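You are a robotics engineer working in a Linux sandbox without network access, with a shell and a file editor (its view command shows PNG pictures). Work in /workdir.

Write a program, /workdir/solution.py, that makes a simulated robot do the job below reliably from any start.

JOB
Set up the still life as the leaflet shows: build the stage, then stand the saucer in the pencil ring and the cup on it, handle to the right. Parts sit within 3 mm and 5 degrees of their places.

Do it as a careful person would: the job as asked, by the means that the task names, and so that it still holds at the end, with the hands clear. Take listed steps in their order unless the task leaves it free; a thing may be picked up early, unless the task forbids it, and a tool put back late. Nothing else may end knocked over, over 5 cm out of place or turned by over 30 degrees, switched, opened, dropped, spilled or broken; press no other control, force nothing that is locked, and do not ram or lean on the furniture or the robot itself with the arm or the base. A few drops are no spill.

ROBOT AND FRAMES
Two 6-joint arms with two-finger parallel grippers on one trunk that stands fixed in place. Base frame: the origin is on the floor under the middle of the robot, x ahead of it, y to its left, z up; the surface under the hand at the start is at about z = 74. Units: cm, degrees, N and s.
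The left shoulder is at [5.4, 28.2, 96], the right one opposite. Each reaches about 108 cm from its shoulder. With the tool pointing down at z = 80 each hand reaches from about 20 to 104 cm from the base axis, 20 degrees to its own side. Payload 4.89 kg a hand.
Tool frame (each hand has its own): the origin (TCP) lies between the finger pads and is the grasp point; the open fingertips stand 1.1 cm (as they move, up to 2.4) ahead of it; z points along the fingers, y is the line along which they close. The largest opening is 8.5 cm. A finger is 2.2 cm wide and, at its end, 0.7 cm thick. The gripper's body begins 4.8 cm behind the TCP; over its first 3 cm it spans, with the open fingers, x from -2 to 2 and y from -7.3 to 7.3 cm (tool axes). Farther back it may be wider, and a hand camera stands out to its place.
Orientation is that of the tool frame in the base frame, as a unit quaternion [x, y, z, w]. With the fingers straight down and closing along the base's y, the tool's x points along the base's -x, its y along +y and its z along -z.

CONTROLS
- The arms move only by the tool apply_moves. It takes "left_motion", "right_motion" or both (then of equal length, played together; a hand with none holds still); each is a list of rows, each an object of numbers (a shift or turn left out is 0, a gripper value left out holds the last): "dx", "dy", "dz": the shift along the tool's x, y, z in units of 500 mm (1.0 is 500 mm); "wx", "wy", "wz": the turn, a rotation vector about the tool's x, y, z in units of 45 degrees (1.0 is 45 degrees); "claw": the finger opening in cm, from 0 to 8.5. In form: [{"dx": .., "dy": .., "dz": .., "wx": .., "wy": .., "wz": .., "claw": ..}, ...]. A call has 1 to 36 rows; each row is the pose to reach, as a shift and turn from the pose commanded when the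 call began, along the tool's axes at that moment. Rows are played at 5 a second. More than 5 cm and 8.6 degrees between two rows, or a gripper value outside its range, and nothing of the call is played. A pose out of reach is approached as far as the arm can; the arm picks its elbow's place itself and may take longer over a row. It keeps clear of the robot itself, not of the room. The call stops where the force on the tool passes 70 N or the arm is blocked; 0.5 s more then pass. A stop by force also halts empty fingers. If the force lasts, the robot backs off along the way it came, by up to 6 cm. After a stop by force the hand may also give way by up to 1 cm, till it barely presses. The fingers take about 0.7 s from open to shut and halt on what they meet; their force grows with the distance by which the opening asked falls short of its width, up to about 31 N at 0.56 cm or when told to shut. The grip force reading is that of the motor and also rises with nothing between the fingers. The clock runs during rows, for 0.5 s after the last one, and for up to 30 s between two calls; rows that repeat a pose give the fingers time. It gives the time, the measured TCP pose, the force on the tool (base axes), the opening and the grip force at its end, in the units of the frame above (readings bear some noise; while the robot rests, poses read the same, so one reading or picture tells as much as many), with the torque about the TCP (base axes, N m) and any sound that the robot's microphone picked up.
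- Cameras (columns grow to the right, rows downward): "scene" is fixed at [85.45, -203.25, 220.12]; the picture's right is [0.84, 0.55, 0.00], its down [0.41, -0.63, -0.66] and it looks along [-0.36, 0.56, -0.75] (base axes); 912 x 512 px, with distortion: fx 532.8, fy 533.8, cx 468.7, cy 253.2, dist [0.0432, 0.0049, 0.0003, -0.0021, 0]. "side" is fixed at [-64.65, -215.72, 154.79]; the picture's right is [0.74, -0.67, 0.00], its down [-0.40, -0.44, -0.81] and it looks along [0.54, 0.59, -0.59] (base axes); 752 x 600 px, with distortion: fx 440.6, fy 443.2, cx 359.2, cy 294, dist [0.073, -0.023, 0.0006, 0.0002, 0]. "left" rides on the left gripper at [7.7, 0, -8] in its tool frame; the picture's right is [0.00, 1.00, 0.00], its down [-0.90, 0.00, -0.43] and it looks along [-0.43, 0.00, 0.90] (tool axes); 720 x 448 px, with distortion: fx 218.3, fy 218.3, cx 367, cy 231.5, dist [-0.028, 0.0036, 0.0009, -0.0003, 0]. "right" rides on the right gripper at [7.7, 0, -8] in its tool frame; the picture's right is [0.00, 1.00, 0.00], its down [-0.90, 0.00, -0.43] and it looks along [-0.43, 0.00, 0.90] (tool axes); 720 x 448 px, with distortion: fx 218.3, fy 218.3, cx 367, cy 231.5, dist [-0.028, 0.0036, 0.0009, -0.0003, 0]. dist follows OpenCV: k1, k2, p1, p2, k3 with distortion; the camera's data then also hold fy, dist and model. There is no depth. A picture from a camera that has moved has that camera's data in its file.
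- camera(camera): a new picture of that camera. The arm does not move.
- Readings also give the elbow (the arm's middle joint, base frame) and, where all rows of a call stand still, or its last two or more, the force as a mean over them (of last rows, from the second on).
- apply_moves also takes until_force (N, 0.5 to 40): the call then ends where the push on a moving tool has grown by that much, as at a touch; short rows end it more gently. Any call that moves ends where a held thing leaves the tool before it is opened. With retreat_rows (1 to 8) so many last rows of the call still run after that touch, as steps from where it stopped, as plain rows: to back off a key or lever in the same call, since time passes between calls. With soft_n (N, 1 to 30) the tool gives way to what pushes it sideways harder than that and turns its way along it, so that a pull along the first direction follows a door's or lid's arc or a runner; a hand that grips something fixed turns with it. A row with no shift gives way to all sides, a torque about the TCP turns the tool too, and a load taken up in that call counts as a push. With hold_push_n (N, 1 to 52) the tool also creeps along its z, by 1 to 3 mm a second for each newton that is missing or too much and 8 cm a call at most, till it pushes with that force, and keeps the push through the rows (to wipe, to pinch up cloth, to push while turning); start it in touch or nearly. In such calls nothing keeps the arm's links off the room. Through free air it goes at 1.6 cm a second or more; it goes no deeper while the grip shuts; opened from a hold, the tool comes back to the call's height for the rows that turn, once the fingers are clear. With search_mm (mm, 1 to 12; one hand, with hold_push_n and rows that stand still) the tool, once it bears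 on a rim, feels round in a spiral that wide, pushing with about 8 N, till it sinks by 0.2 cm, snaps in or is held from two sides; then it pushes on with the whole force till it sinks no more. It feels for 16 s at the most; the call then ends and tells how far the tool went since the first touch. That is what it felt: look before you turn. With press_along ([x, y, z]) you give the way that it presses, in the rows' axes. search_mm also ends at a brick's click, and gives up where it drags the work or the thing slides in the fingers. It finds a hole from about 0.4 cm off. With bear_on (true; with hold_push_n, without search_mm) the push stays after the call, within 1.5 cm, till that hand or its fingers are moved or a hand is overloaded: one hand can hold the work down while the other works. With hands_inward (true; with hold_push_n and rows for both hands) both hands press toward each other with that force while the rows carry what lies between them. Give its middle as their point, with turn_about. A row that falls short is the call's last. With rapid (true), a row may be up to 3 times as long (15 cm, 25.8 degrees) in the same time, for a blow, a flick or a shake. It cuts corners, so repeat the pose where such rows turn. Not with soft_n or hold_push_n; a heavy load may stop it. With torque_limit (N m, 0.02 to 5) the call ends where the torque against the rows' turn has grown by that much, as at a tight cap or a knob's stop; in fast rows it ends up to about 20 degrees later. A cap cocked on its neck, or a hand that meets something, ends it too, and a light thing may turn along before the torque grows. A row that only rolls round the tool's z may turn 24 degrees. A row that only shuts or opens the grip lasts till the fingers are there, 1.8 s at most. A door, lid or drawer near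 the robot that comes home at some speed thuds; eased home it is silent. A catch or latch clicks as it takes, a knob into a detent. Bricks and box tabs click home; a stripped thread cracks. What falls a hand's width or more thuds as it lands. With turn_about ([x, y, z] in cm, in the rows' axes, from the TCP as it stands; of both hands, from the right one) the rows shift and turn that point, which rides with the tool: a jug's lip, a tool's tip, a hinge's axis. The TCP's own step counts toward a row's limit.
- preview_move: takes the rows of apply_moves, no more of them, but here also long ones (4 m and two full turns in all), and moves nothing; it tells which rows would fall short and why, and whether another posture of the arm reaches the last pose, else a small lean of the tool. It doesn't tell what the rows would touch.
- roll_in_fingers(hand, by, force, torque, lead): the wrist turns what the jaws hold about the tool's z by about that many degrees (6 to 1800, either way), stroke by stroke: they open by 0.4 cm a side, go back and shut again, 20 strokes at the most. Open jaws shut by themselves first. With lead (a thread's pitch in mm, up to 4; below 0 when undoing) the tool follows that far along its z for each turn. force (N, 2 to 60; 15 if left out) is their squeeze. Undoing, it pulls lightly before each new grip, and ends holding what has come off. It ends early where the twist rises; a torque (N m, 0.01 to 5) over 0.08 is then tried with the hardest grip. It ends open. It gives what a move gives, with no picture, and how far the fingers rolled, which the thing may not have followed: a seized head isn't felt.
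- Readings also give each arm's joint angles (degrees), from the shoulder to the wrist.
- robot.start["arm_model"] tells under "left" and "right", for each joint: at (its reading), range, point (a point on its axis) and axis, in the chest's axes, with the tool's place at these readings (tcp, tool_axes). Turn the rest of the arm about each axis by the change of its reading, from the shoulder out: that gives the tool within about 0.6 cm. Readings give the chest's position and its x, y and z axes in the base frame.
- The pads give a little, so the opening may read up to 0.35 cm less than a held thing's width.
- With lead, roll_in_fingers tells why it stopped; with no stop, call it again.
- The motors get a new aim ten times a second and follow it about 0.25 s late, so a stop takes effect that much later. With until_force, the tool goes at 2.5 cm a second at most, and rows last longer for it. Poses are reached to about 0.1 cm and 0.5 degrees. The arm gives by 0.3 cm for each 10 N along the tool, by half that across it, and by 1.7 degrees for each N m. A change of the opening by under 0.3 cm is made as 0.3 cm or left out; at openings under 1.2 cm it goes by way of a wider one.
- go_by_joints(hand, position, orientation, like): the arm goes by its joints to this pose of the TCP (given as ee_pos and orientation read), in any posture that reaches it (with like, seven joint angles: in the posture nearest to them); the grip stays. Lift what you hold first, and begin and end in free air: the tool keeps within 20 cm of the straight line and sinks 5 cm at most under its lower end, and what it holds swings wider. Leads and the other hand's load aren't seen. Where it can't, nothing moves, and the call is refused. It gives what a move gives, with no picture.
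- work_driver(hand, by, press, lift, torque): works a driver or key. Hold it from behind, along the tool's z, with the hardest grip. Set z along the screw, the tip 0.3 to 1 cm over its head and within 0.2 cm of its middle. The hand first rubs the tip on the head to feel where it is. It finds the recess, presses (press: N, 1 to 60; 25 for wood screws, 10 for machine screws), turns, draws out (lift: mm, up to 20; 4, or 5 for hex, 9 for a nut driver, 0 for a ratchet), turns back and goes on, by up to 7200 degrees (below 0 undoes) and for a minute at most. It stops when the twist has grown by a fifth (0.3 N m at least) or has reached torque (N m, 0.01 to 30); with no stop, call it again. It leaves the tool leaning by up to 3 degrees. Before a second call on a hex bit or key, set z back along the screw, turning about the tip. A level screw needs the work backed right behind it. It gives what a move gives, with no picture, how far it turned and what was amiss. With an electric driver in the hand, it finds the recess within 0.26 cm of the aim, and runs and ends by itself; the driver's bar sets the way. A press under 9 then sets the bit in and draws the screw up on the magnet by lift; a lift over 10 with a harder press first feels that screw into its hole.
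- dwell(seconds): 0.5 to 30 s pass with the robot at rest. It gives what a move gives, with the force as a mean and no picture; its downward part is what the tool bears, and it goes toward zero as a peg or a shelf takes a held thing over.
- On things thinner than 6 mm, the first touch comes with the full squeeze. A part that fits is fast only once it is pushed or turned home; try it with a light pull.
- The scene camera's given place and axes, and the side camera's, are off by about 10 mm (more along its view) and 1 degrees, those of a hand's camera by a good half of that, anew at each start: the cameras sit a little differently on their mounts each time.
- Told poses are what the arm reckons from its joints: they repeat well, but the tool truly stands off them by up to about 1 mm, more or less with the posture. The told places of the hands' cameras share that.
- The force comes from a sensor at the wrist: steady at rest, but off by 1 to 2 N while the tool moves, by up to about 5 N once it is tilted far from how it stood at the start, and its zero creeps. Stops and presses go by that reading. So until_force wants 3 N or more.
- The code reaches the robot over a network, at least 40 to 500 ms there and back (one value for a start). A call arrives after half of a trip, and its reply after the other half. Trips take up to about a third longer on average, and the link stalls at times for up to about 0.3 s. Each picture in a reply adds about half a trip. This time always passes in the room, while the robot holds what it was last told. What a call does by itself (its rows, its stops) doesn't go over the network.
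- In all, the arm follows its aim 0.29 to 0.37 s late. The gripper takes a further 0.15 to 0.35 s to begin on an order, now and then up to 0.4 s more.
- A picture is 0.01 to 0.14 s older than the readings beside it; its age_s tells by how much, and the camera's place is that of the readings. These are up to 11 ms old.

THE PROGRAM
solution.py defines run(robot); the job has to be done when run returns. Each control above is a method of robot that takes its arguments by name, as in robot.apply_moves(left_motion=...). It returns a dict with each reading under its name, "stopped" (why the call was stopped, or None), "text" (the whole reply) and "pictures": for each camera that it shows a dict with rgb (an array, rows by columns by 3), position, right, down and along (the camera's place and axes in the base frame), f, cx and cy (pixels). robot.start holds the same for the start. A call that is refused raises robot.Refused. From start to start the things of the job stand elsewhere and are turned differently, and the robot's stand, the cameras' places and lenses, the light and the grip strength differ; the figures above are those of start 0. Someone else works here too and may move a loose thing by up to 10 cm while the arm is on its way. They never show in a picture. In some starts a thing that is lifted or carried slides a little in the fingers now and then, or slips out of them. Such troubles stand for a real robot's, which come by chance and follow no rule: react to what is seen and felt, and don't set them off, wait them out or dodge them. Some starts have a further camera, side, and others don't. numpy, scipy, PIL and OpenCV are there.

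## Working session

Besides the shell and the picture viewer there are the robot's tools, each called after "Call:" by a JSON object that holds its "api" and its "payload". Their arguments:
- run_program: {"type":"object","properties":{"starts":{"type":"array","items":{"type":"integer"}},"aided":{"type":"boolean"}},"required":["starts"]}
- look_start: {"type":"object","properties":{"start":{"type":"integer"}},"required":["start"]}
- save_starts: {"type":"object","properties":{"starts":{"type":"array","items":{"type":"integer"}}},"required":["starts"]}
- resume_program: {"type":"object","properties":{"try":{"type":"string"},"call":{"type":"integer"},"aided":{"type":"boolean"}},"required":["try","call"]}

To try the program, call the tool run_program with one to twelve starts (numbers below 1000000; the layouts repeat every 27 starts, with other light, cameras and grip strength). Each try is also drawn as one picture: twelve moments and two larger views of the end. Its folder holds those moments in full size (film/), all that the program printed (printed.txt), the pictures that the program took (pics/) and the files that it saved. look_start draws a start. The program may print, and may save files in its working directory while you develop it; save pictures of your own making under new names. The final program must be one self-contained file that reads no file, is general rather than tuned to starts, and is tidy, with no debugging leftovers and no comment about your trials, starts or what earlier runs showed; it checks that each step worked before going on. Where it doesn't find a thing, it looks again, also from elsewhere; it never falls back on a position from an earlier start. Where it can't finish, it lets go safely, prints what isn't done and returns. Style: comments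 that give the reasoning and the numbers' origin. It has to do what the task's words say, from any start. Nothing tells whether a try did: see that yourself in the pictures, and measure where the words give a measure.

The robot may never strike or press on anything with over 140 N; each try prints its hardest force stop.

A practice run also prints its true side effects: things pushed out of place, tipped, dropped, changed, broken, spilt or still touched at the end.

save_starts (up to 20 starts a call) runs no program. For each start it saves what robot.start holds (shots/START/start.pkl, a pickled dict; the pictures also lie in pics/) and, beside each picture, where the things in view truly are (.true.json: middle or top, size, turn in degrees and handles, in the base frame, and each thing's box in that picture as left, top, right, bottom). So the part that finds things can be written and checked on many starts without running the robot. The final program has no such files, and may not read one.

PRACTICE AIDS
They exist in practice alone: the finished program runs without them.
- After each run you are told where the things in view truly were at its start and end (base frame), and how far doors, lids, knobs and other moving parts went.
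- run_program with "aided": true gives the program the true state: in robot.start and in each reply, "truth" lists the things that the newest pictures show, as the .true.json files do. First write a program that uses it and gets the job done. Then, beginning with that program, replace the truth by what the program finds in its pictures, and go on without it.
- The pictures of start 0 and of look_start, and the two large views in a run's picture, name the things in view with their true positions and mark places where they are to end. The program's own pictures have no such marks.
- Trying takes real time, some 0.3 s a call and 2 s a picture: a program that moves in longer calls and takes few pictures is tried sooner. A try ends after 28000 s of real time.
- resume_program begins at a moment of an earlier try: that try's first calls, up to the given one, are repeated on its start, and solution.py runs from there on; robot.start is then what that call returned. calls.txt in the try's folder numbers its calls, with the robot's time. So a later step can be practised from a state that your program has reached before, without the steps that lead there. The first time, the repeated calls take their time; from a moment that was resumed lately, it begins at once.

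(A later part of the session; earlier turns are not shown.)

```bash
cd /workdir; cat src/f_job.py
```

```text
# -------------------------------------------------------------------------------- the job

STAGGER = 1.0   # a part with two ends to enter leads by this much with the first


class Builder(Surveyor):
    """Takes the parts to their places."""

    def close_on(self, arm, part, tool):
        """Go the last, straight stretch onto a part, and shut the fingers."""
        shape, back = part.shape, shift(-part.shape.approach * Z)
        self.move(arm, tool @ back, 1.0)
        if not self.move(arm, tool, 0.5, until_force=8) or effort(arm.pose, tool) < 0.6:
            self.grip(arm, 0)
            if shape.fills(arm.gap):
                return
            self.grip(arm, shape.opening)
        self.move(arm, arm.pose @ back, 1.0)
        raise Trouble(f"the fingers missed the {part.name}")

    def grasp(self, arm, part, tool, hold):
        """Take hold of a part, after a last look that it is still there."""
        before = part.pose
        self.park(self.other(arm))
        self.grip(arm, part.shape.opening)
        self.travel(arm, tool @ shift(-part.shape.approach * Z))
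        if not part.is_tall:
            self.glance(arm, part)
        self.close_on(arm, part, part.pose @ inverse(before) @ tool)
        arm.load, arm.hold = part, hold

    def pick(self, part, arm, tool, hold):
        """Take a part and lift it straight up, out of its rack or its seat."""
        seated = effort(part.pose, np.array(self.scene.goals(part))).min() < 3
        # Between skewed fingers it turns as it comes up, so its far end stays down for longer.
        dip = (part.hull - apply(tool @ hold, part.shape.hull))[:, 2].max()
        # If it falls back into its rack, fingers that are still round it would drag the board along.
        depth = part.hull[:, 2].max() - apply(tool, fingertip(0) * Z)[2] + MARGIN
        rise = max(RISE, seated * (part.shape.depth + HOVER))
        self.grasp(arm, part, tool, hold)
        if self.move(arm, shift(rise * Z) @ arm.pose, 0.5, until_force=30):
            self.release(arm)
            raise Trouble(f"the {part.name} does not come free")
        more = max(dip, depth - rise)
        if more > 1:
            self.move(arm, self.room(arm).within_reach(shift(more * Z) @ arm.pose), 0.5, until_force=12)

    def release(self, arm):
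        shape, arm.load = arm.load.shape, None
        self.grip(arm, shape.opening)
        self.move(arm, arm.pose @ shift(-shape.approach * Z), 1.0)

    def pass_on(self, giver):
        """Pass the load to the other hand, which takes it in a better way."""
        taker, part = self.other(giver), giver.load
        self.park(taker)
        self.grip(taker, part.shape.opening)
        for tool, taken in itertools.islice(meetings(self.scene, giver, taker), 12):
            if self.go(self.room(giver), tool):
                break
        else:
            raise Trouble(f"the {part.name} cannot be passed to the other hand")
        views = self.look(taker, spread(part.hull, 16), 2, (16, 26), (0, 70), [part])
        self.measure_hold(giver, views + [self.view(giver)])
        tool, room = part.pose @ taken, Room(self.scene, taker, [part], giver)
        if min(room.gaps(tool[None], taker.gap))[0] < -1:
            raise Trouble(f"the {part.name} has shifted in the fingers")
        self.travel(taker, tool @ shift(-part.shape.approach * Z))
        self.close_on(taker, part, tool)
        taker.load, taker.hold = part, inverse(taken)
        self.release(giver)
        self.park(giver)

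    def squeeze(self, arm, way):
        """Move up to something and press on it with 6 N; False if nothing resists."""
        free = arm.force
        if self.move(arm, shift(2.5 * way) @ arm.pose, 0.1, until_force=6):
            for _ in range(6):
                self.move(arm, shift(0.15 * way) @ arm.pose, 0.1)
                if (free - arm.force) @ way > 6:
                    return True
        return False

    def tip_up(self, panel, plan):
        """Raise one edge of a lying panel against the other hand, and take it by that edge."""
        (stopper, _), (raiser, _) = plan
        self.park(raiser)
        for (arm, tool), gap in zip(plan, (0, TIPPING_GAP)):
            self.grip(arm, gap)
            self.travel(arm, shift(RISE * Z) @ tool)
        if has_gone(panel, [self.view(arm) for arm in self.arms], self.scene):
            raise Trouble(f"the {panel.name} has been moved")
        # The stop goes down to the ground, the pad only as far as its twin stays off the panel.
        for (arm, tool), depth in zip(plan, (3.0, TIPPING_DEPTH)):
            if not self.move(arm, shift(0.3 * Z) @ tool, 0.4, until_force=4):
                self.move(arm, shift(-depth * Z) @ tool, 0.1, until_force=3)
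        pivot = apply(stopper.pose, fingertip(0) * Z)
        inward = raiser.pose[:3, 1] * np.sign(raiser.pose[:3, 1] @ (pivot - place(raiser.pose)))
        if self.squeeze(raiser, unit(inward * [1, 1, 0])):
            tip = apply(raiser.pose, fingertip(TIPPING_GAP) * Z) - TIPPING_GAP / 2 * inward
            path = tipping_path(raiser.pose, tip, pivot)
            if not self.play(raiser, path, until_force=30):
                self.grip(raiser, 0)
        self.move(stopper, shift(RISE * Z) @ stopper.pose, 0.5)
        if panel.shape.fills(raiser.gap):
            # It now lies in the plane between the pads, with its edge 2 cm up from their tips.
            normal = panel.pose[:3, 1] * np.sign(panel.pose[2, 1])
            raised = turn(swing(normal, raiser.pose[:3, 1] * np.sign(raiser.pose[2, 1])), pivot)
            hold = inverse(raiser.pose) @ raised @ panel.pose
            hull = apply(hold, panel.shape.hull)
            raiser.load = panel
            raiser.hold = shift([0, -hull[:, 1].mean(), fingertip(0) - 2 - hull[:, 2].min()]) @ hold
        self.move(raiser, shift(RISE * Z) @ raiser.pose, 0.5)
        self.park(stopper)
        if not raiser.load:
            raise Trouble(f"the {panel.name} did not come up")

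    def align(self, arm, pose, point, tolerance):
        """Bring the load to a pose, and one point of it finely so.

        The arm moves in steps of a mm and half a degree. Slight turns about the point make
        these steps fall otherwise, until the readings have the point where it belongs.
        """
        aim = apply(pose, point)
        if self.move(arm, pose @ inverse(arm.hold), 0.5, until_force=12):
            raise Trouble(f"the {arm.load.name} touches something too early")
        for attempt in range(9):
            error = apply(arm.load.pose, point) - aim
            if (np.abs(error @ pose[:3, :2]) < tolerance).all():
                break
            stir = turn(RANDOM.uniform(-0.4, 0.4, 3) * (attempt in (2, 5)), aim)
            self.move(arm, shift(-0.8 * error) @ stir @ arm.pose, 0.8)

    def measure_hold(self, arm, views):
        part = arm.load
        if seek_load(arm, views, self.scene) < 0.3:
            part.pose = arm.pose @ arm.hold
            raise Trouble(f"the {part.name} does not sit in the fingers as it did")
        arm.hold = inverse(arm.pose) @ part.pose

    def measure_load(self, arm, views):
        """Measure the load and the stage in the same views, and so against each other."""
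        scene, part = self.scene, arm.load
        self.find_stage(views)
        self.measure_hold(arm, views)
        # A post has play in its socket, so each may lean and be turned a little.
        posts = [Body([post], 0.04, 0.02, 0.3, 1.5, centre=post.at) for post in scene.mounted[:3]]
        fit([Body([part], 0.2, 0.2, 2, 2), Body([scene.floor], 0.2, 0, 0, 0.5), *posts], views, scene, snap=False)
        arm.hold = inverse(arm.pose) @ part.pose

    def measure_give(self, arm):
        """Measure how far the load has slid and turned between the pads since it was measured."""
        scene, part, views = self.scene, arm.load, [self.view(each) for each in self.arms]
        if seek_load(arm, views, scene) > FOUND:
            body = Body([part], 0.1, 0.1, 1, 1, centre=place(arm.pose))
            fit([body, Body(scene.stage(), 0, 0, 0, 0)], views, scene, snap=False)
            give = inverse(arm.pose) @ part.pose @ inverse(arm.hold)
            give = shift(place(give) * [1, 0, 1]) @ turn(turn_between(np.eye(4), give) * Y)
            arm.hold = give @ arm.hold
        part.pose = arm.pose @ arm.hold

    def bring(self, arm, tool):
        """Carry the load to a tool pose, and come down on it with care, in case it has slid."""
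        over = [shift(height * Z) @ tool for height in (SAG, SAG / 2, 0)]
        self.travel(arm, next((pose for pose in over if arm.reaches(pose)[0]), tool))
        if self.move(arm, tool, 0.5, until_force=5):
            self.move(arm, shift(1.5 * Z) @ arm.pose, 0.5)

    def hover(self, arm, seat):
        """Hold the load over its seat, where the other hand's camera helps to measure it."""
        scene, part = self.scene, arm.load
        up = shift((part.shape.depth + HOVER) * Z)
        for _ in range(3):
            goal = scene.floor.pose @ seat
            tool = goal @ inverse(arm.hold)
            self.bring(arm, up @ tool)
            points = [apply(shift(z * Z) @ goal, mouth) for _, mouth in part.shape.entries for z in (0.3, 1.5, HOVER)]
            points = np.array(points) if points else spread(part.hull, 12)
            views = self.look(self.other(arm), points, 2, (15, 28), (20, 60), through=[part],
                              keep_clear=[tool, tool @ shift(-part.shape.approach * Z)])
            self.measure_load(arm, views + [self.view(arm)])
            if pose_error(part.pose, up @ scene.floor.pose @ seat, part.shape)[0] < 1.5:
                return
            self.park(self.other(arm))
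        raise Trouble(f"the {part.name} does not come to rest over its place")

    def mouths(self, part, goal):
        """Where a part's ends have to enter; a mouth on a post leans along with that post."""
        scene = self.scene
        mouths = apply(goal, [mouth for _, mouth in part.shape.entries])
        for mouth in () if part in scene.posts else mouths:
            post = min(scene.posts, key=lambda post: length(post.at - mouth))
            upright = min(scene.goals(post), key=lambda pose: effort(pose, post.pose))
            mouth[:] = apply(post.pose @ inverse(upright), mouth)
        return mouths

    def meets(self, arm, tool, step, free):
        """Move slowly to a pose; whether the load then bears on something that it did not before.

        The readings wander by 2 N and 0.2 N m, while a panel turns in the fingers under 3.4 N and
        0.3 N m. Their sum tells the two apart.
        """
        stopped = self.move(arm, tool, step, until_force=4)
        force, torque = free
        return bool(stopped) or (arm.force - force)[2] + 10 * length(arm.torque - torque) > 4.8

    def enter(self, arm, goal):
        """Feel the load's ends into their mouths, one after the other, and level it.

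        Returns the goal, shifted to where the mouths proved to be.
        """
        shape, mouths = arm.load.shape, self.mouths(arm.load, goal)
        points = [point for point, _ in shape.entries]
        pose, found, free = goal, ORIGIN, (arm.force, arm.torque)
        if len(points) > 1:
            span = goal[:3, :3] @ (points[1] - points[0])
            pose = turn(swing(span, mouths[1] - mouths[0] + STAGGER * Z)) @ goal
        if shape.is_panel:      # it has to come straight down between the pegs
            over = shift(mouths[0] + (PEG + 0.5) * Z - apply(pose, points[0])) @ pose
            self.align(arm, over, points[0], 0.2)
        tolerance = np.array([0.06, 0.03 if shape.width < 1 else 0.06])     # 60 % of the play
        for point, mouth in zip(points, mouths):
            for found in found + shape.feel @ goal[:3, :3].T:
                pose = shift(mouth + found + 0.3 * Z - apply(pose, point)) @ pose
                self.align(arm, pose, point, tolerance)
                start = arm.pose
                if not self.meets(arm, shift(-(0.3 + shape.tap) * Z) @ start, 0.1, free):
                    break
                self.move(arm, start, 0.3)
                self.measure_give(arm)
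            else:
                raise Trouble(f"the {arm.load.name} does not go in")
        goal = shift(found) @ goal @ shift(shape.bias)
        tool = shift((shape.depth - 0.9) * Z) @ goal @ inverse(arm.hold)
        if self.move(arm, tool, 0.2, until_force=15) or (arm.force - free[0])[2] > 4:
            raise Trouble(f"the {arm.load.name} binds")
        return goal

    def lower(self, arm, goal):
        """Lower the load until it is home."""
        part = arm.load
        if part.shape.entries:
            goal = self.enter(arm, goal)
        else:
            self.align(arm, shift(0.7 * Z) @ goal, ORIGIN, 0.04)
        # Fast to just over home, then slowly, since a stop takes effect 0.3 s late.
        for left, step, force in ((0.7, 0.5, 12), (-0.35, 0.1, 8 if part.shape.entries else 3)):
            down = part.at[2] - goal[2, 3] - left
            if down > 0.1 and self.move(arm, shift(-down * Z) @ arm.pose, step, until_force=force):
                break
        # What stops early is caught, or else it has only slid down in the fingers.
        if part.at[2] - goal[2, 3] > 0.35:
            self.measure_give(arm)
            if pose_error(part.pose, goal, part.shape)[0] > 0.6:
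                raise Trouble(f"the {part.name} does not go home")

    def set_in(self, arm, goal):
        """Take the load to a goal on the stage; after trouble there, lift it out again."""
        floor, part = self.scene.floor, arm.load
        seat = min(self.scene.seats(part), key=lambda seat: length(place(floor.pose @ seat - goal)))
        # Of the part's like sides, that which is to go down counts as its foot from here on.
        arm.hold = arm.hold @ inverse(goal) @ floor.pose @ seat
        part.pose = arm.pose @ arm.hold
        self.hover(arm, seat)
        height = arm.pose[2, 3]
        try:
            self.lower(arm, floor.pose @ seat)
        except Trouble:
            self.move(arm, shift((height - arm.pose[2, 3]) * Z) @ arm.pose, 0.5)
            raise

    def deliver(self, arm):
        """Put the load in its place, by way of the other hand if it is not held right for that."""
        part = arm.load
        for _ in range(7):
            arm = arm if arm.load else self.other(arm)
            goals = np.array(self.scene.goals(part))
            cost = setting_strain(Room(self.scene, arm), part.shape, goals @ inverse(arm.hold))
            try:
                if np.isfinite(cost).any():
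                    self.set_in(arm, goals[np.argmin(cost + effort(part.pose, goals) / 12)])
                    break
                self.pass_on(arm)
            except Trouble as trouble:
                if not any(each.load for each in self.arms):
                    raise
                print("once more:", trouble)
        else:
            raise Trouble(f"the {part.name} could not be set in")
        self.release(arm)
        self.check(arm, part)

    def misplaced(self, parts, views):
        """Measure parts against the floor, and return those that are not in their places."""
        scene, wrong = self.scene, []
        rest = [thing for thing in scene.stage() if thing not in parts]
        bodies = [Body([part], 0.25, 0.1, 1, 3) for part in parts] + [Body(rest, 0.2, 0, 0, 0.5)]
        for part, quality in zip(parts, fit(bodies, views, scene)):
            goal = min(scene.goals(part), key=lambda goal: effort(goal, part.pose))
            off = part.middle - apply(goal, part.shape.middle)
            turned = tilt_of(part.pose) if part is scene.saucer else length(turn_between(part.pose, goal))
            print(f"the {part.name} is {10 * length(off[:2]):.1f} mm aside, {10 * off[2]:.1f} mm up "
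                  f"and {turned:.1f} degrees from its place")
            # The job allows 3 mm and 5 degrees. Heights are measured less well than the rest.
            if quality < LIKELY or length(off * [1, 1, 0.7]) > 0.25 or turned > 4:
                wrong.append(part)
        return wrong

    def check(self, arm, part):
        """Look at a part that has been set down, and count it as done if it is in its place."""
        scene = self.scene
        doubtful = [scene.saucer, part] if part is scene.cup else [part]
        # A wooden part can only be in or out, which shows from where the hands are.
        if part.shape.entries:
            doubtful = self.misplaced(doubtful, [self.view(each) for each in self.arms])
        views = []
        while doubtful and len(views) < 4:
            more = self.look_at(arm, part, 2, (18, 26), (35, 70), views)
            if not more:
                break
            views += more
            self.find_stage(views, [part])
            doubtful = self.misplaced(doubtful, views)
        scene.mounted = [each for each in (*scene.mounted, part) if each not in doubtful]
        if scene.saucer in doubtful and scene.cup in scene.mounted:
            scene.mounted.remove(scene.cup)
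        if doubtful:
            raise Trouble(f"the {doubtful[0].name} is not in its place")

    def set_aside(self, arm, spots):
        """Lay the load down on the first of the spots that suits the way in which it is held."""
        part = arm.load
        tools = np.reshape(spots, (-1, 4, 4)) @ inverse(arm.hold)
        cost = setting_strain(Room(self.scene, arm), part.shape, shift(0.3 * Z) @ tools) + 0.3 * np.arange(len(tools))
        if not np.isfinite(cost).any():
            raise Trouble(f"there is no spot on which to lay the {part.name}")
        tool = tools[cost.argmin()]
        self.park(self.other(arm))
        self.travel(arm, shift(HOVER * Z) @ tool)
        self.move(arm, shift(-0.4 * Z) @ tool, 0.2, until_force=3)
        self.release(arm)

    def nudge(self, part):
        """Push a part that the fingers cannot get round to where they can."""
        plan = plan_push(self.scene, self.arms, part)
        if not plan:
            raise Trouble(f"the {part.name} lies where the fingers cannot take it")
        arm, start, stroke = plan
        self.park(self.other(arm))
        self.grip(arm, 0)
        self.travel(arm, shift(RISE * Z) @ start)
        if self.move(arm, start, 0.3, until_force=4):
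            self.move(arm, shift(0.15 * Z) @ arm.pose, 0.3)
        first = place(arm.pose)
        self.move(arm, shift(stroke) @ arm.pose, 0.3, until_force=6)
        part.pose = shift(place(arm.pose) - first - RUN_UP * unit(stroke)) @ part.pose
        self.move(arm, shift(-unit(stroke)) @ arm.pose, 0.2, until_force=6)
        self.move(arm, shift(RISE * Z) @ arm.pose, 1.0)

    def restage(self, part, spots):
        """Lay a part on one of some spots; False if it cannot be taken to any."""
        plan = plan_move(self.scene, self.arms, part, spots)
        if plan:
            self.pick(part, *plan)
            self.set_aside(plan[0], spots)
        return bool(plan)

    def take(self, part):
        """Get a part into a hand and return that arm, or else move it to where that will do."""
        scene, arms = self.scene, self.arms
        plan = plan_move(scene, arms, part, scene.goals(part))
        if not plan and part.shape.entries:
            plan = plan_relay(scene, arms, part)
        if plan:
            self.pick(part, *plan)
            return plan[0]
        plan = part.shape.is_panel and plan_tipping(scene, arms, part)
        if plan:
            self.tip_up(part, plan)
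            return plan[1][0]
        spots = free_spots(scene, part)
        if not (self.restage(part, handy(scene, arms, part, spots[:20])) or self.restage(part, spots)):
            self.nudge(part)
        return None

    def mount(self, part):
        """Take a part to its place, or else a step nearer to that."""
        scene, cup = self.scene, self.scene.cup
        self.inspect(part)
        if part is scene.saucer and cup.pose is not None and length(cup.middle - part.middle) < 5:
            self.inspect(cup)
            self.restage(cup, free_spots(scene, cup))
            return
        arm = self.take(part)
        if arm:
            self.deliver(arm)

    def turn_floor(self):
        """Slide and turn the floor by its first post until it faces the robot."""
        scene, floor, post = self.scene, self.scene.floor, self.scene.mounted[0]
        end = None
        for _ in range(4):
            path = floor_path(scene, self.arms[1])
            if path is None or effort(floor.pose, path[-1] if end is None else end) < 2:
                return
            end, strokes = path[-1], []
            for arm in self.arms:
                room = Room(scene, arm, without=[post])
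                for tool, hold, cost in zip(*ways_to_pick(scene, arm, post)):
                    if tool[2, 2] < -0.8:
                        tools = path @ inverse(floor.pose) @ tool
                        count = 3 * np.argmin(np.r_[np.isfinite(room.strain(tools[::3], post.shape.opening, back=post.shape.approach)), False]) - 2
                        count = len(tools) if count > len(tools) - 3 else count
                        strokes.append((count - 3 * cost + 30 * (count == len(tools)), arm, tools[:count], inverse(hold)))
            if not strokes:
                return
            _, arm, tools, hold = max(strokes, key=lambda stroke: stroke[0])
            self.grasp(arm, post, tools[0], hold)
            start = arm.pose
            stopped = self.play(arm, tools @ inverse(tools[0]) @ start)
            # The tenon has 3 degrees of play. A turn each way leaves the floor in its middle.
            last = arm.pose
            for angle in () if stopped else (3.5, -3.5, 0):
                self.move(arm, turn(angle * Z, post.at) @ last, 0.6)
            floor.pose = level(apply(arm.pose @ inverse(start), floor.at) * [1, 1, 0] + floor.at * Z,
                               yaw_of(arm.pose @ inverse(start) @ floor.pose))
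            self.release(arm)
            views = self.look_at(arm, floor, 2, (24, 34), (45, 80))
            fit([Body([floor], 0.6, 0, 0, 3), Body([post], 0.3, 0.1, 1, 2)], views, scene)

    def let_go(self):
        """Lay down what the hands hold, and take them clear."""
        for arm in self.arms:
            try:
                if arm.load:
                    self.set_aside(arm, self.scene.free_racks(arm.load) + free_spots(self.scene, arm.load))
            except Trouble:
                if arm.load:
                    self.move(arm, shift((BENCH_Z - arm.load.hull[:, 2].min()) * Z) @ arm.pose, 0.3, until_force=4)
                    self.release(arm)
        for arm in self.arms:
            self.park(arm)

    def attempt(self, step, done, tries):
        """Repeat a step until it is done, with empty hands and a new look after any trouble."""
        troubled = False
        for _ in range(tries):
            try:
                if troubled:
                    self.let_go()
                    self.review()
                troubled = False
                step()
                if done():
                    return True
            except Trouble as trouble:
                print("trouble:", trouble)
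                troubled = True
        return False

    def build(self):
        """Go through the leaflet's steps; one that has come undone is done again first."""
        scene = self.scene
        self.survey()
        for count in range(1, len(scene.parts) + 1):
            if not self.attempt(lambda: self.mount(scene.loose()[0]), lambda: len(scene.mounted) == count, 8):
                return
            if count == 1:
                self.attempt(self.turn_floor, lambda: True, 3)


def run(robot):
    builder = Builder(robot)
    try:
        builder.build()
        builder.let_go()
    except Trouble as trouble:
        print("giving up:", trouble)
    missing = [part.name for part in builder.scene.loose()]
    print("not in place: " + ", ".join(missing) if missing else "the still life is set up")
```

```bash
cd /workdir; cat src/d_planning.py; sed -n 348,376p src/a_shapes.py
```

```text
# ------------------------------------------------------------------------------- planning

MARGIN = 1.5    # kept from all things on a free way
RISE = 3.5      # lifts a thing out of its stand or rack, which are 2.2 high
RUN_UP = 0.5    # fingers that are to push a thing come down this far from it
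SAG = 3.0       # how far a load may slide down in the fingers and still be held
TIPPING, TIPPING_GAP = 35.0, 4.5    # how far a lying panel is tipped up, and with what opening
TIPPING_DEPTH = 0.9     # under a panel's top face; that has the fingertip below its underside
HOVER = 2.6     # over the mouth of its place; that clears the pegs beside a panel


def effort(a, b):
    """How long a way it is from pose a to the poses b, with 5 degrees counting as a cm."""
    cosine = ((a[..., :3, :3] * b[..., :3, :3]).sum((-1, -2)) - 1) / 2
    return length(place(b) - place(a)) + np.degrees(np.arccos(np.clip(cosine, -1, 1))) / 5


class Room:
    """What one arm has to keep clear of: the scene, and the other arm at some of its poses."""

    def __init__(self, scene, arm, without=(), other=None, other_poses=()):
        self.scene, self.arm = scene, arm
        things = [t for t in scene.known() if t is not arm.load and t not in without]
        self.solids = Solids([scene.wall(), *(box for thing in things for box in thing.boxes())])
        self.centres, self.radii = np.array([-500 * Z]), np.ones(1)
        if other:
            centres, radii = other.spheres(np.array([other.pose, *other_poses]), other.gap)
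            self.centres, self.radii = centres.reshape(-1, 3), np.tile(radii, len(centres))

    def distance(self, points):
        """From each point to the nearest thing, or to 2 cm short of the other arm."""
        between = (cdist(points.reshape(-1, 3), self.centres) - self.radii).min(1) - 2
        return np.minimum(self.solids.distance(points), between.reshape(points.shape[:-1]))

    def gaps(self, poses, gap):
        """The least room round the fingers, and round the rest of the arm, at each pose."""
        centres, radii = self.arm.spheres(poses, gap)
        # The larger spheres model the arm more roughly, so they get more to spare.
        room = self.distance(centres) - 1.1 * radii - 0.7 * (radii > 4.5)
        return room[:, radii < 0.9].min(1), room[:, radii > 0.9].min(1)

    def clearance(self, poses):
        """The least room at each pose: round arm and load, and round the load if it has slid."""
        room = np.minimum(*self.gaps(poses, self.arm.gap))
        if not self.arm.load:
            return np.c_[room, room]
        hull = carried(poses, apply(self.arm.hold, self.arm.load.shape.hull))
        held, slid = self.distance(np.array([hull, hull - SAG * Z])).min(2)
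        return np.c_[np.minimum(room, held - 0.5), slid + 1.0]

    def strain(self, poses, gap, back=0.0, up=0.0):
        """How awkward each pose is, with a straight way back or up from it; inf if barred."""
        cost = np.zeros(len(poses))
        for part in np.linspace(0, 1, 4 if back or up else 1):
            moved = shift(part * up * Z) @ poses @ shift(-part * back * Z)
            cost[~self.arm.reaches(moved)] = np.inf
            live = np.isfinite(cost)
            if live.any():
                fingers, rest = self.gaps(moved[live], gap)
                q = self.arm.posture(moved[live])
                here = (0.3 / (np.abs(fingers) + 0.3) + 1.5 / (np.abs(rest) + 0.5) + (q["roll"] / 150) ** 8
                        + (q["slant"] / 50) ** 4 + (q["stretch"] / MOST_STRETCH) ** 30)
                cost[live] = np.where(np.minimum(fingers, rest) > 0, np.maximum(cost[live], here), np.inf)
        return cost

    def within_reach(self, pose):
        """The pose, drawn toward the shoulder as far as the arm's length asks."""
        for _ in range(5):
            excess = self.arm.posture(pose[None])["stretch"][0] - (MOST_STRETCH - 2)
            pose = shift(unit((self.arm.base - place(pose)) * [1, 1, 0]) * max(excess, 0)) @ pose
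        return pose

    def route(self, goal, step=3.0):
        """The shortest clear one of many ways to a pose, as a list of straight legs, or None."""
        start = self.arm.pose
        if not self.arm.reaches(goal, slack=1)[0]:
            return None
        first, last = self.clearance(np.array([start, goal]))

        def legs_by(stops):
            legs = [self.arm.line(a, b, step) for a, b in zip(stops, stops[1:])]
            poses = np.concatenate(legs)
            # Near the ends the room is what it is; it has to widen on the way out and in.
            done = np.cumsum(effort(np.concatenate([[start], poses[:-1]]), poses))[:, None]
            need = np.minimum(MARGIN, np.minimum(first + 0.1 * done, last + 0.1 * (done[-1] - done)))
            if self.arm.reaches(poses, slack=1).all() and (self.clearance(poses) > need - 0.3).all():
                return legs
            return None

        def detour():
            size = RANDOM.uniform(2, 26)

            def aside(pose):
                by = size * (RANDOM.normal(size=3) * [0.35, 0.35, 0] + RANDOM.uniform(0, 1.1) * Z)
                return shift(by) @ pose @ shift(-RANDOM.uniform(0, size / 3) * Z)

            between = tool_pose((place(start) + place(goal)) / 2, RANDOM.uniform(-150, 150))
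            stops = [aside(pose) for pose, chance in ((start, 0.75), (between, 0.25), (goal, 0.75))
                     if RANDOM.random() < chance]
            return np.array([start, *stops, goal])

        direct = legs_by([start, goal])
        if direct:
            return direct
        for stops in sorted((detour() for _ in range(250)), key=lambda s: effort(s[:-1], s[1:]).sum()):
            legs = len(stops) > 2 and legs_by([start, *map(self.within_reach, stops[1:-1]), goal])
            if legs:
                return legs
        return None

    def viewpoints(self, points, screens, earlier, distances, elevations):
        """Tool poses from which the camera sees the points in a new way, the best first."""
        arm, count, centre = self.arm, 4000, points.mean(0)
        way = rotations(RANDOM.uniform(0, 360, (count, 1)) * Z) @ rotations(
            -RANDOM.uniform(*elevations, (count, 1)) * Y) @ X
        # The points come into that part of the picture which the fingers leave free.
        aim = unit(RANDOM.uniform([-0.55, -0.5, 1], [0.2, 0.5, 1], (count, 3)))
        axes = rotations(RANDOM.uniform(-180, 180, (count, 1)) * Z) @ DOWN[:3, :3]
        axes = rotations(swing((axes @ aim[..., None])[..., 0], -way)) @ axes
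        eyes = centre + way * RANDOM.uniform(*distances, (count, 1))
        poses = frames(axes, eyes - axes @ place(arm.camera))
        worth = -effort(arm.pose, poses) / 150 - 0.6 * (1 + axes[:, 2, 2])
        if earlier:
            apart = np.min([length(swing(unit(view.eye - centre), way)) for view in earlier], 0)
            moved = np.min([effort(view.told, poses @ arm.camera) for view in earlier], 0)
            worth += np.minimum(apart, 70) / 70 + np.minimum(moved, 50) / 100
        worth[~arm.reaches(poses, slack=-2)] = -np.inf
        order = np.argsort(-worth)[:min(700, np.isfinite(worth).sum())]
        if not len(order):
            return []
        # The hand stays over all that may lie about unseen: the cup, or else a standing post.
        lost = any(part.pose is None for part in self.scene.parts[:5])
        centres, radii = arm.spheres(poses[order], arm.gap)
        high = (centres[..., 2] - radii).min(1) > BENCH_Z + (21 if lost else 8)
        order = order[high & (self.clearance(poses[order]).min(1) > MARGIN + 0.3)][:200]
        hand = hand_spheres(arm.gap)[:-2]
        depth = arm.lens.depth_of(apply(inverse(arm.camera), hand[:, :3]), hand[:, 3] + 0.3)
        for i in order:
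            seen = arm.lens.shows(apply(inverse(poses[i] @ arm.camera), points), depth)
            along = np.clip(unit(points - eyes[i]) @ (self.centres - eyes[i]).T,
                            0, length(points - eyes[i])[:, None])
            nearest = eyes[i] + along[..., None] * unit(points - eyes[i])[:, None]
            seen &= (length(nearest - self.centres) > self.radii).all(1)
            worth[i] += 3 * (seen & ~screens.hide(eyes[i], points)).mean()
        return poses[order[np.argsort(-worth[order])][:6]]


def setting_strain(room, shape, tools):
    """How awkward it is to set a thing down, let go and draw back, at each of the tool poses."""
    cost = room.strain(tools, shape.width, up=shape.depth + HOVER + 0.5)
    live = np.isfinite(cost)
    cost[live] += room.strain(tools[live], shape.opening, back=shape.approach)
    return cost


def ways_to_pick(scene, arm, thing):
    """The grasps that an arm can make on a thing where it lies: tool poses, holds and costs."""
    shape = thing.shape
    picks, holds, cost = (np.array(column) for column in zip(*shape.grasps))
    picks = thing.pose @ picks
    room = Room(scene, arm, without=[thing])
    for gap, back, up in ((shape.opening, shape.approach, 0), (shape.width, 0, RISE)):
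        live = np.isfinite(cost)
        cost[live] += room.strain(picks[live], gap, back, up)
    # Behind the pads, the hand has to be clear of the thing itself.
    hand = hand_spheres(shape.width)
    hand = hand[hand[:, 3] > 0.9]
    live = np.isfinite(cost) & (solids_of([thing]).distance(carried(picks, hand[:, :3])) > hand[:, 3]).all(1)
    return picks[live], holds[live], cost[live] + max(0, -arm.side * thing.at[1]) / 6


def plan_move(scene, arms, thing, goals):
    """The best way to take a thing to one of the goals, or None: arm, tool pose, hold."""
    best, least = None, np.inf
    for arm in arms:
        picks, holds, cost = ways_to_pick(scene, arm, thing)
        room = Room(scene, arm, without=[thing])
        for goal in goals:
            total = cost + effort(thing.pose, goal) / 12
            total[total > least] = np.inf
            live = np.isfinite(total)
            if live.any():
                total[live] += setting_strain(room, thing.shape, goal @ holds[live])
                if total.min() < least:
                    least, i = total.min(), total.argmin()
                    best = arm, picks[i], inverse(holds[i])
    return best


def crowding(shape, firsts, seconds):
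    """How awkward it is for two hands to hold a thing at once, for each pair of tool poses."""
    hand = hand_spheres(shape.opening)
    hand = np.vstack([hand[:-8:5], hand[-8:]])
    centres, gaps = carried(seconds, hand[:, :3]).reshape(-1, 3), []
    for first in firsts:
        room = (cdist(centres, apply(first, hand[:, :3])) - hand[:, 3]).min(1)
        gaps.append((room.reshape(len(seconds), -1) - hand[:, 3]).min(1))
    gaps = np.reshape(gaps, (len(firsts), len(seconds)))
    return np.where(gaps > 3, 8 / np.maximum(gaps - 2, 1), np.inf)


def onward_costs(scene, arm, other, thing, may_pass=True):
    """For each square grasp, what it costs an arm to get a thing to its place from that hold."""
    shape, room = thing.shape, Room(scene, arm, without=[thing])
    held, own = shape.square_grasps()
    cost = np.min([setting_strain(room, shape, goal @ held) for goal in scene.goals(thing)], 0)
    if may_pass and not np.isfinite(cost).any():
        cost = 20 + passing_costs(shape, held, onward_costs(scene, other, arm, thing, False))
    return own + cost


def passing_costs(shape, tools, onward):
    """For each tool pose on a thing, the least cost of passing it on to a square grasp."""
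    live = np.isfinite(onward)
    if not live.any():
        return np.full(len(tools), np.inf)
    return (crowding(shape, tools, shape.square_grasps()[0][live]) + onward[live]).min(1)


def plan_relay(scene, arms, thing):
    """The best way to pick a thing so that the other hand can take it over, or None."""
    best, least = None, np.inf
    for arm, other in (arms, arms[::-1]):
        picks, held, cost = ways_to_pick(scene, arm, thing)
        if np.isfinite(cost).any():
            cost += passing_costs(thing.shape, held, onward_costs(scene, other, arm, thing))
            if cost.min() < least:
                least, i = cost.min(), cost.argmin()
                best = arm, picks[i], inverse(held[i])
    return best


def meetings(scene, giver, taker):
    """Ways to pass a load on: the giver's tool pose, and the taker's on the thing."""
    thing, shape, count = giver.load, giver.load.shape, 20000
    given, (held, _) = inverse(giver.hold), shape.square_grasps()
    cost = crowding(shape, [given], held)[0] + onward_costs(scene, taker, giver, thing)
    for taken in held[np.argsort(cost)[:min(10, np.isfinite(cost).sum())]]:
        # The hands meet over the board, and no higher than they have to.
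        at = apply(scene.board.pose, RANDOM.uniform([-28, -14, 14], [28, 4, 36], (count, 3)))
        poses = frames(Rotation.random(count, RANDOM).as_matrix(), at) @ shift(-shape.middle)
        poses = poses[giver.reaches(poses @ given, -1) & taker.reaches(poses @ taken, -1)][:400]
        if not len(poses):
            continue
        strain = effort(thing.pose, poses) / 30 + place(poses @ shift(shape.middle))[:, 2] / 10
        for arm, tool in ((giver, given), (taker, taken)):
            strain += Room(scene, arm, [thing]).strain(poses @ tool, shape.opening, shape.approach)
        strain[Room(scene, giver).clearance(poses @ given).min(1) < 2 * MARGIN] = np.inf
        for pose in poses[np.argsort(strain)[:min(5, np.isfinite(strain).sum())]]:
            leaving = [pose @ given, pose @ given @ shift(-shape.approach * Z)]
            room = Room(scene, taker, [thing], giver, leaving)
            if np.isfinite(room.strain((pose @ taken)[None], shape.opening, shape.approach)[0]):
                yield pose @ given, taken


def stances(edge, corner, leans):
    """Tool poses that have a corner of the fingers at an edge, and what their slant costs.

    The edge's frame has y outward and z up. The corner lies so far outward and so far ahead
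    of the TCP, and the tool's tip leans inward.
    """
    ways = np.array(list(itertools.product(leans, (0, 10, -10, 20, -20), (0, 180))))
    poses = [edge @ shift(1.1 * abs(np.sin(np.radians(tilt))) * Z) @ turn(-lean * X) @ turn(tilt * Y)
             @ shift([0, -corner[0], corner[1]]) @ turn(yaw * Z) @ DOWN for lean, tilt, yaw in ways]
    return np.array(poses), np.abs(ways) @ [0.1, 0.2, 0]


def tipping_path(tool, tip, pivot):
    """Tool poses that raise a panel's edge with the fingertip at `tip`, about its far edge.

    At first the squeeze holds the edge on the pad. Once the pad lies too flat for friction,
    the finger slides under the panel.
    """
    axis, poses = unit(np.cross(tip - pivot, Z)), []
    for share in np.linspace(0, 1, 21):
        at = tip + unit(pivot - tip) * np.interp(share, [0, 0.4, 0.7, 1], [0, 0.1, 0.5, 1.6])
        at = apply(turn(TIPPING * share * axis, pivot), at)
        poses.append(shift(at - tip) @ turn(-TIPPING * share * axis, tip) @ tool)
    return np.array(poses)


def plan_tipping(scene, arms, panel):
    """How two hands can tip up a lying panel between them, or None.

    One stops its far edge with shut fingers, the other raises its near edge with one pad.
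    Returns each hand's arm and tool pose, just outside its edge and level with the top face.
    """
    shape, plans = panel.shape, []
    up = panel.pose[:3, 1] * np.sign(panel.pose[2, 1])
    rooms = {arm: Room(scene, arm, without=[panel]) for arm in arms}
    for way, aside, (stopper, raiser) in itertools.product(
            (X, -X, Z, -Z) if up[2] > 0.8 else (), (0, 2.5, -2.5, 5, -5), (arms, arms[::-1])):
        out, half = panel.pose[:3, :3] @ way, np.ptp(shape.hull @ way) / 2
        top = frame(np.c_[np.cross(out, up), out, up], panel.middle) @ shift([aside, 0, 0.2])
        near, far = (top @ turn(yaw * Z) @ shift((half + RUN_UP) * Y) for yaw in (0, 180))
        stops, stop_cost = stances(far, (-0.7, fingertip(0)), (0, 7, 14))
        starts, cost = stances(near, (TIPPING_GAP / 2, fingertip(TIPPING_GAP)), (15, 21))
        stop_cost += rooms[stopper].strain(stops, 0, up=RISE)
        sunk = shift(-TIPPING_DEPTH * Z) @ starts
        cost += rooms[raiser].strain(sunk, TIPPING_GAP, up=RISE)
        # The panel slides on until it meets the stop, and the finger follows it.
        cost += rooms[raiser].strain(shift(-3 * RUN_UP * out) @ sunk, TIPPING_GAP)
        plans += [(stop_cost[i] + cost[k] + abs(aside) - 10 * out[2], stopper, stops[i], raiser,
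                   (starts[k], place(near), place(far)))
                  for i, k in itertools.product(np.argsort(stop_cost)[:3], np.argsort(cost)[:3])]
    for cost, stopper, stop, raiser, start in sorted(plans, key=lambda plan: plan[0]):
        if np.isfinite(cost):
            room = Room(scene, raiser, [panel], stopper, [stop, shift(RISE * Z) @ stop])
            if np.isfinite(room.strain(tipping_path(*start)[::5], TIPPING_GAP, up=RISE)).all():
                return (stopper, stop), (raiser, start[0])
    return None


def taking_cost(scene, arms, thing):
    """How awkward it is to get hold of a thing where it lies; inf if there is no way."""
    cost = min(ways_to_pick(scene, arm, thing)[2].min(initial=np.inf) for arm in arms)
    if np.isinf(cost) and thing.shape.is_panel and plan_tipping(scene, arms, thing):
        return 50   # more than any grasp costs
    return cost


def useful_pushes(scene, arms, thing):
    """Level shifts after which the fingers can take a thing, each with its cost."""
    pose, pushes = thing.pose, []
    lying = pose if thing is scene.cup else scene.laid_flat(thing.shape, pose)
    hull = apply(lying, thing.shape.hull)
    on_board = bool(hull[:, 2].min() > scene.board.at[2] - 0.4)
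    others = Solids(box for t in scene.known() if t not in (thing, scene.bench)
                    for box in t.boxes()[on_board and t is scene.board:])
    # A thing with straight sides is pushed squarely on one of them.
    for angle in range(0, 360, 45 if thing in (scene.saucer, scene.cup) else 90):
        side = max(lying[:3, :3].T * [1, 1, 0], key=length)
        shifts = np.outer(np.linspace(0, 16 if thing.shape.is_panel else 10, 21),
                          unit(apply(turn(angle * Z), side)))
        room = others.distance(hull + shifts[:, None]).min(1)
        free = np.minimum.accumulate(room) > min(room[0], 0.5) - 0.05
        costs = []
        for by in shifts[free & scene.on_bench(thing.middle + shifts, margin=5)]:
            thing.pose = shift(by) @ lying
            costs.append(taking_cost(scene, arms, thing) + length(by))
        thing.pose = pose
        # It has to do as well if the thing ends a step short or beyond.
        costs = [max(costs[i - 1:i + 2]) for i in range(1, len(costs) - 1)]
        if costs and np.isfinite(min(costs)):
            pushes.append((min(costs), shifts[1 + np.argmin(costs)]))
    return sorted(pushes, key=lambda push: push[0])


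def plan_push(scene, arms, thing):
    """A stroke of the shut fingers for such a shift, or None: arm, first tool pose, stroke."""
    hand, solids = hand_spheres(0), solids_of([thing])
    low, high = thing.hull[:, 2].min(), thing.hull[:, 2].max()
    options = np.array(list(itertools.product(
        np.arange(low + 0.15, min(high - 0.1, low + 2), 0.1), range(0, 46, 3), (-90, 90))))
    for _, by in useful_pushes(scene, arms, thing):
        way, heading, strokes = unit(by), np.degrees(np.arctan2(by[1], by[0])), []
        rear = thing.middle + way * (((thing.hull - thing.middle) @ way).min() - 0.7)
        for arm in arms:
            # The fingers lean away from the shoulder as far as the reach asks.
            outward = unit((rear - arm.base)[:2])
            starts = np.array([tool_pose([*rear[:2], z], heading + yaw, lean * outward)
                               for z, lean, yaw in options]) @ shift(-fingertip(0) * Z)
            for _ in range(6):
                gap = (solids.distance(carried(starts, hand[:, :3])) - hand[:, 3]).min(1)
                starts[:, :3, 3] -= np.outer(RUN_UP - gap, way)
            room, stroke = Room(scene, arm, without=[thing]), by + RUN_UP * way
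            cost = (room.strain(starts, 0, up=RISE) + room.strain(shift(stroke) @ starts, 0, up=RISE)
                    + options[:, :2] @ [10, 0.2])
            strokes.append((cost.min(), arm, starts[cost.argmin()], stroke))
        cost, *plan = min(strokes, key=lambda stroke: stroke[0])
        if np.isfinite(cost):
            return plan
    return None


def free_spots(scene, thing):
    """Poses in which the thing lies on the board with room all round it, the nearest first."""
    shape, spots = thing.shape, []
    others = Solids(box for t in scene.known() if t not in (thing, scene.bench)
                    for box in t.boxes()[t is scene.board:])
    for _ in range(600):
        index = RANDOM.integers(len(shape.stands))
        lying = turn(RANDOM.uniform(0, 360) * Z) @ shape.stands[index] @ shift(-shape.middle)
        at = [RANDOM.uniform(-36, 36), RANDOM.uniform(-13, 7), -apply(lying, shape.hull)[:, 2].min()]
        pose = scene.board.pose @ shift(at) @ lying
        room = others.distance(apply(pose, shape.hull)).min()
        if room > 1.5 and (np.abs(apply(shift(at) @ lying, shape.hull)[:, :2]) < [44, 17]).all():
            spots.append((effort(thing.pose, pose) / 4 - min(room, 5) + 10 * index, pose))
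    return [pose for _, pose in sorted(spots, key=lambda spot: spot[0])]


def handy(scene, arms, thing, spots):
    """Those of the spots from which the thing can go straight to its place."""
    pose, good = thing.pose, []
    for thing.pose in spots:
        if plan_move(scene, arms, thing, scene.goals(thing)):
            good.append(thing.pose)
    thing.pose = pose
    return good


def floor_path(scene, arm):
    """Poses along which the floor slides and turns until it faces the robot, or None.

    It ends near the board's front: a panel is held 33 cm over the bench as it enters its
    grooves, and at that height the arm that brings the back panel reaches no farther.
    """
    floor, board = scene.floor, scene.board.pose
    others = Solids(scene.board.boxes()[1:] + [box for part in scene.loose() for box in part.boxes()])
    rim = floor.shape.hull[floor.shape.hull[:, 2] == 0] - 0.6 * Z
    at_first = others.distance(apply(floor.pose, rim)).min()
    best, least = None, np.inf
    for _ in range(1000):
        angle = wrap(yaw_of(board) - yaw_of(floor.pose))
        if abs(angle) > 120 and RANDOM.random() < 0.4:
            angle -= np.copysign(360, angle)
        pivot, end = apply(board, RANDOM.uniform([[-8, -11, 0], [-5, -9.5, 0]], [[8, 7, 0], [10, -2, 0]]))
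        shares = np.sort(np.clip(RANDOM.uniform(-0.5, 1.5, 2), 0, 1))
        knots = np.c_[np.array([floor.at, pivot, pivot, end])[:, :2], angle * np.r_[0, shares, 1]]
        # A degree of turn takes a socket 0.22 cm along.
        done = np.r_[0, np.cumsum(length(np.diff(knots, axis=0) * [1, 1, 0.22]) + 1e-6)]
        over = level(end, yaw_of(board)) @ shift([0, SPAN_Y, 34.5]) @ turn(-35 * arm.side * Y) @ DOWN
        spare = MOST_STRETCH - arm.posture(over[None])["stretch"][0]
        overhang = -6.5 - apply(inverse(board), end)[1]
        cost = done[-1] / 10 + max(0, 2 - spare) ** 2 + 0.7 * max(0, overhang)
        if cost > least:
            continue
        x, y, yaw = (np.interp(np.linspace(0, done[-1], int(done[-1] / 0.6) + 2), done, k) for k in knots.T)
        poses = frames(rotations(np.outer(yaw, Z)) @ floor.pose[:3, :3], np.c_[x, y, 0 * x + floor.at[2]])
        room = others.distance(carried(poses[::-3], rim)).min(1)
        cost += 4 * max(0, min(1.5, at_first) - room.min()) + 0.6 * max(0, 4.5 - room[0])
        if cost < least and room.min() > min(0.5, at_first - 0.1):
            best, least = poses, cost
    return best


    shape = Shape("white")
    shape.block([-52, 22, -BOARD_HEIGHT], [17, 30, 8.5], edges=False)
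    shape.block([-52, 30, -BOARD_HEIGHT], [-4, 45, 26], edges=False)
    shape.block([-4, 30, -BOARD_HEIGHT], [17, 45, 9], edges=False)
    return shape


def floor_shape():
    """The stage floor, from the middle of its top, with its sheet of paper and its sockets."""
    shape = Shape("brown")
    shape.block([-11.5, -9.5, -FLOOR_HEIGHT], [11.5, 9.5, 0], step=0.9)
    shape.edges = shape.edges[shape.edges[:, 0, 2] > -FLOOR_HEIGHT]
    shape.oblong(-8.04, 9.04, -8.79, 6.29, False, 0.7)
    for x, y, _ in SOCKETS:
        shape.oblong(x - 0.72, x + 0.72, y - 0.72, y + 0.72, True, 0.5)
    # The wood shows at three sides of the paper; at the front it is too narrow to be sure of.
    corners = np.array([[-1, -1, 0], [-1, 1, 0], [1, 1, 0], [1, -1, 0]]) * [10.8, 8.8, 0]
    shape.patches["brown"] = np.linspace(corners[:-1], corners[1:], 9).reshape(-1, 3)
    shape.patches["white"] = PENCIL_RING + np.clip(2 * ring(24), -1, 1) * [8.3, 7.3, 0]
    shape.doubles = shape.half_turns(Z)
    return shape


def post_shape():
    """A post, from its lower shoulder, with a groove 0.5 wide in each face."""
    shape = Shape("pine", width=2.4, opening=4.0, approach=7.0, depth=TENON)
    shape.block([-1.2, -1.2, 0], [1.2, 1.2, POST_HEIGHT], step=0.7)
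    shape.block([-0.68, -0.68, -TENON], [0.68, 0.68, 0])
    shape.drop_seams()
```

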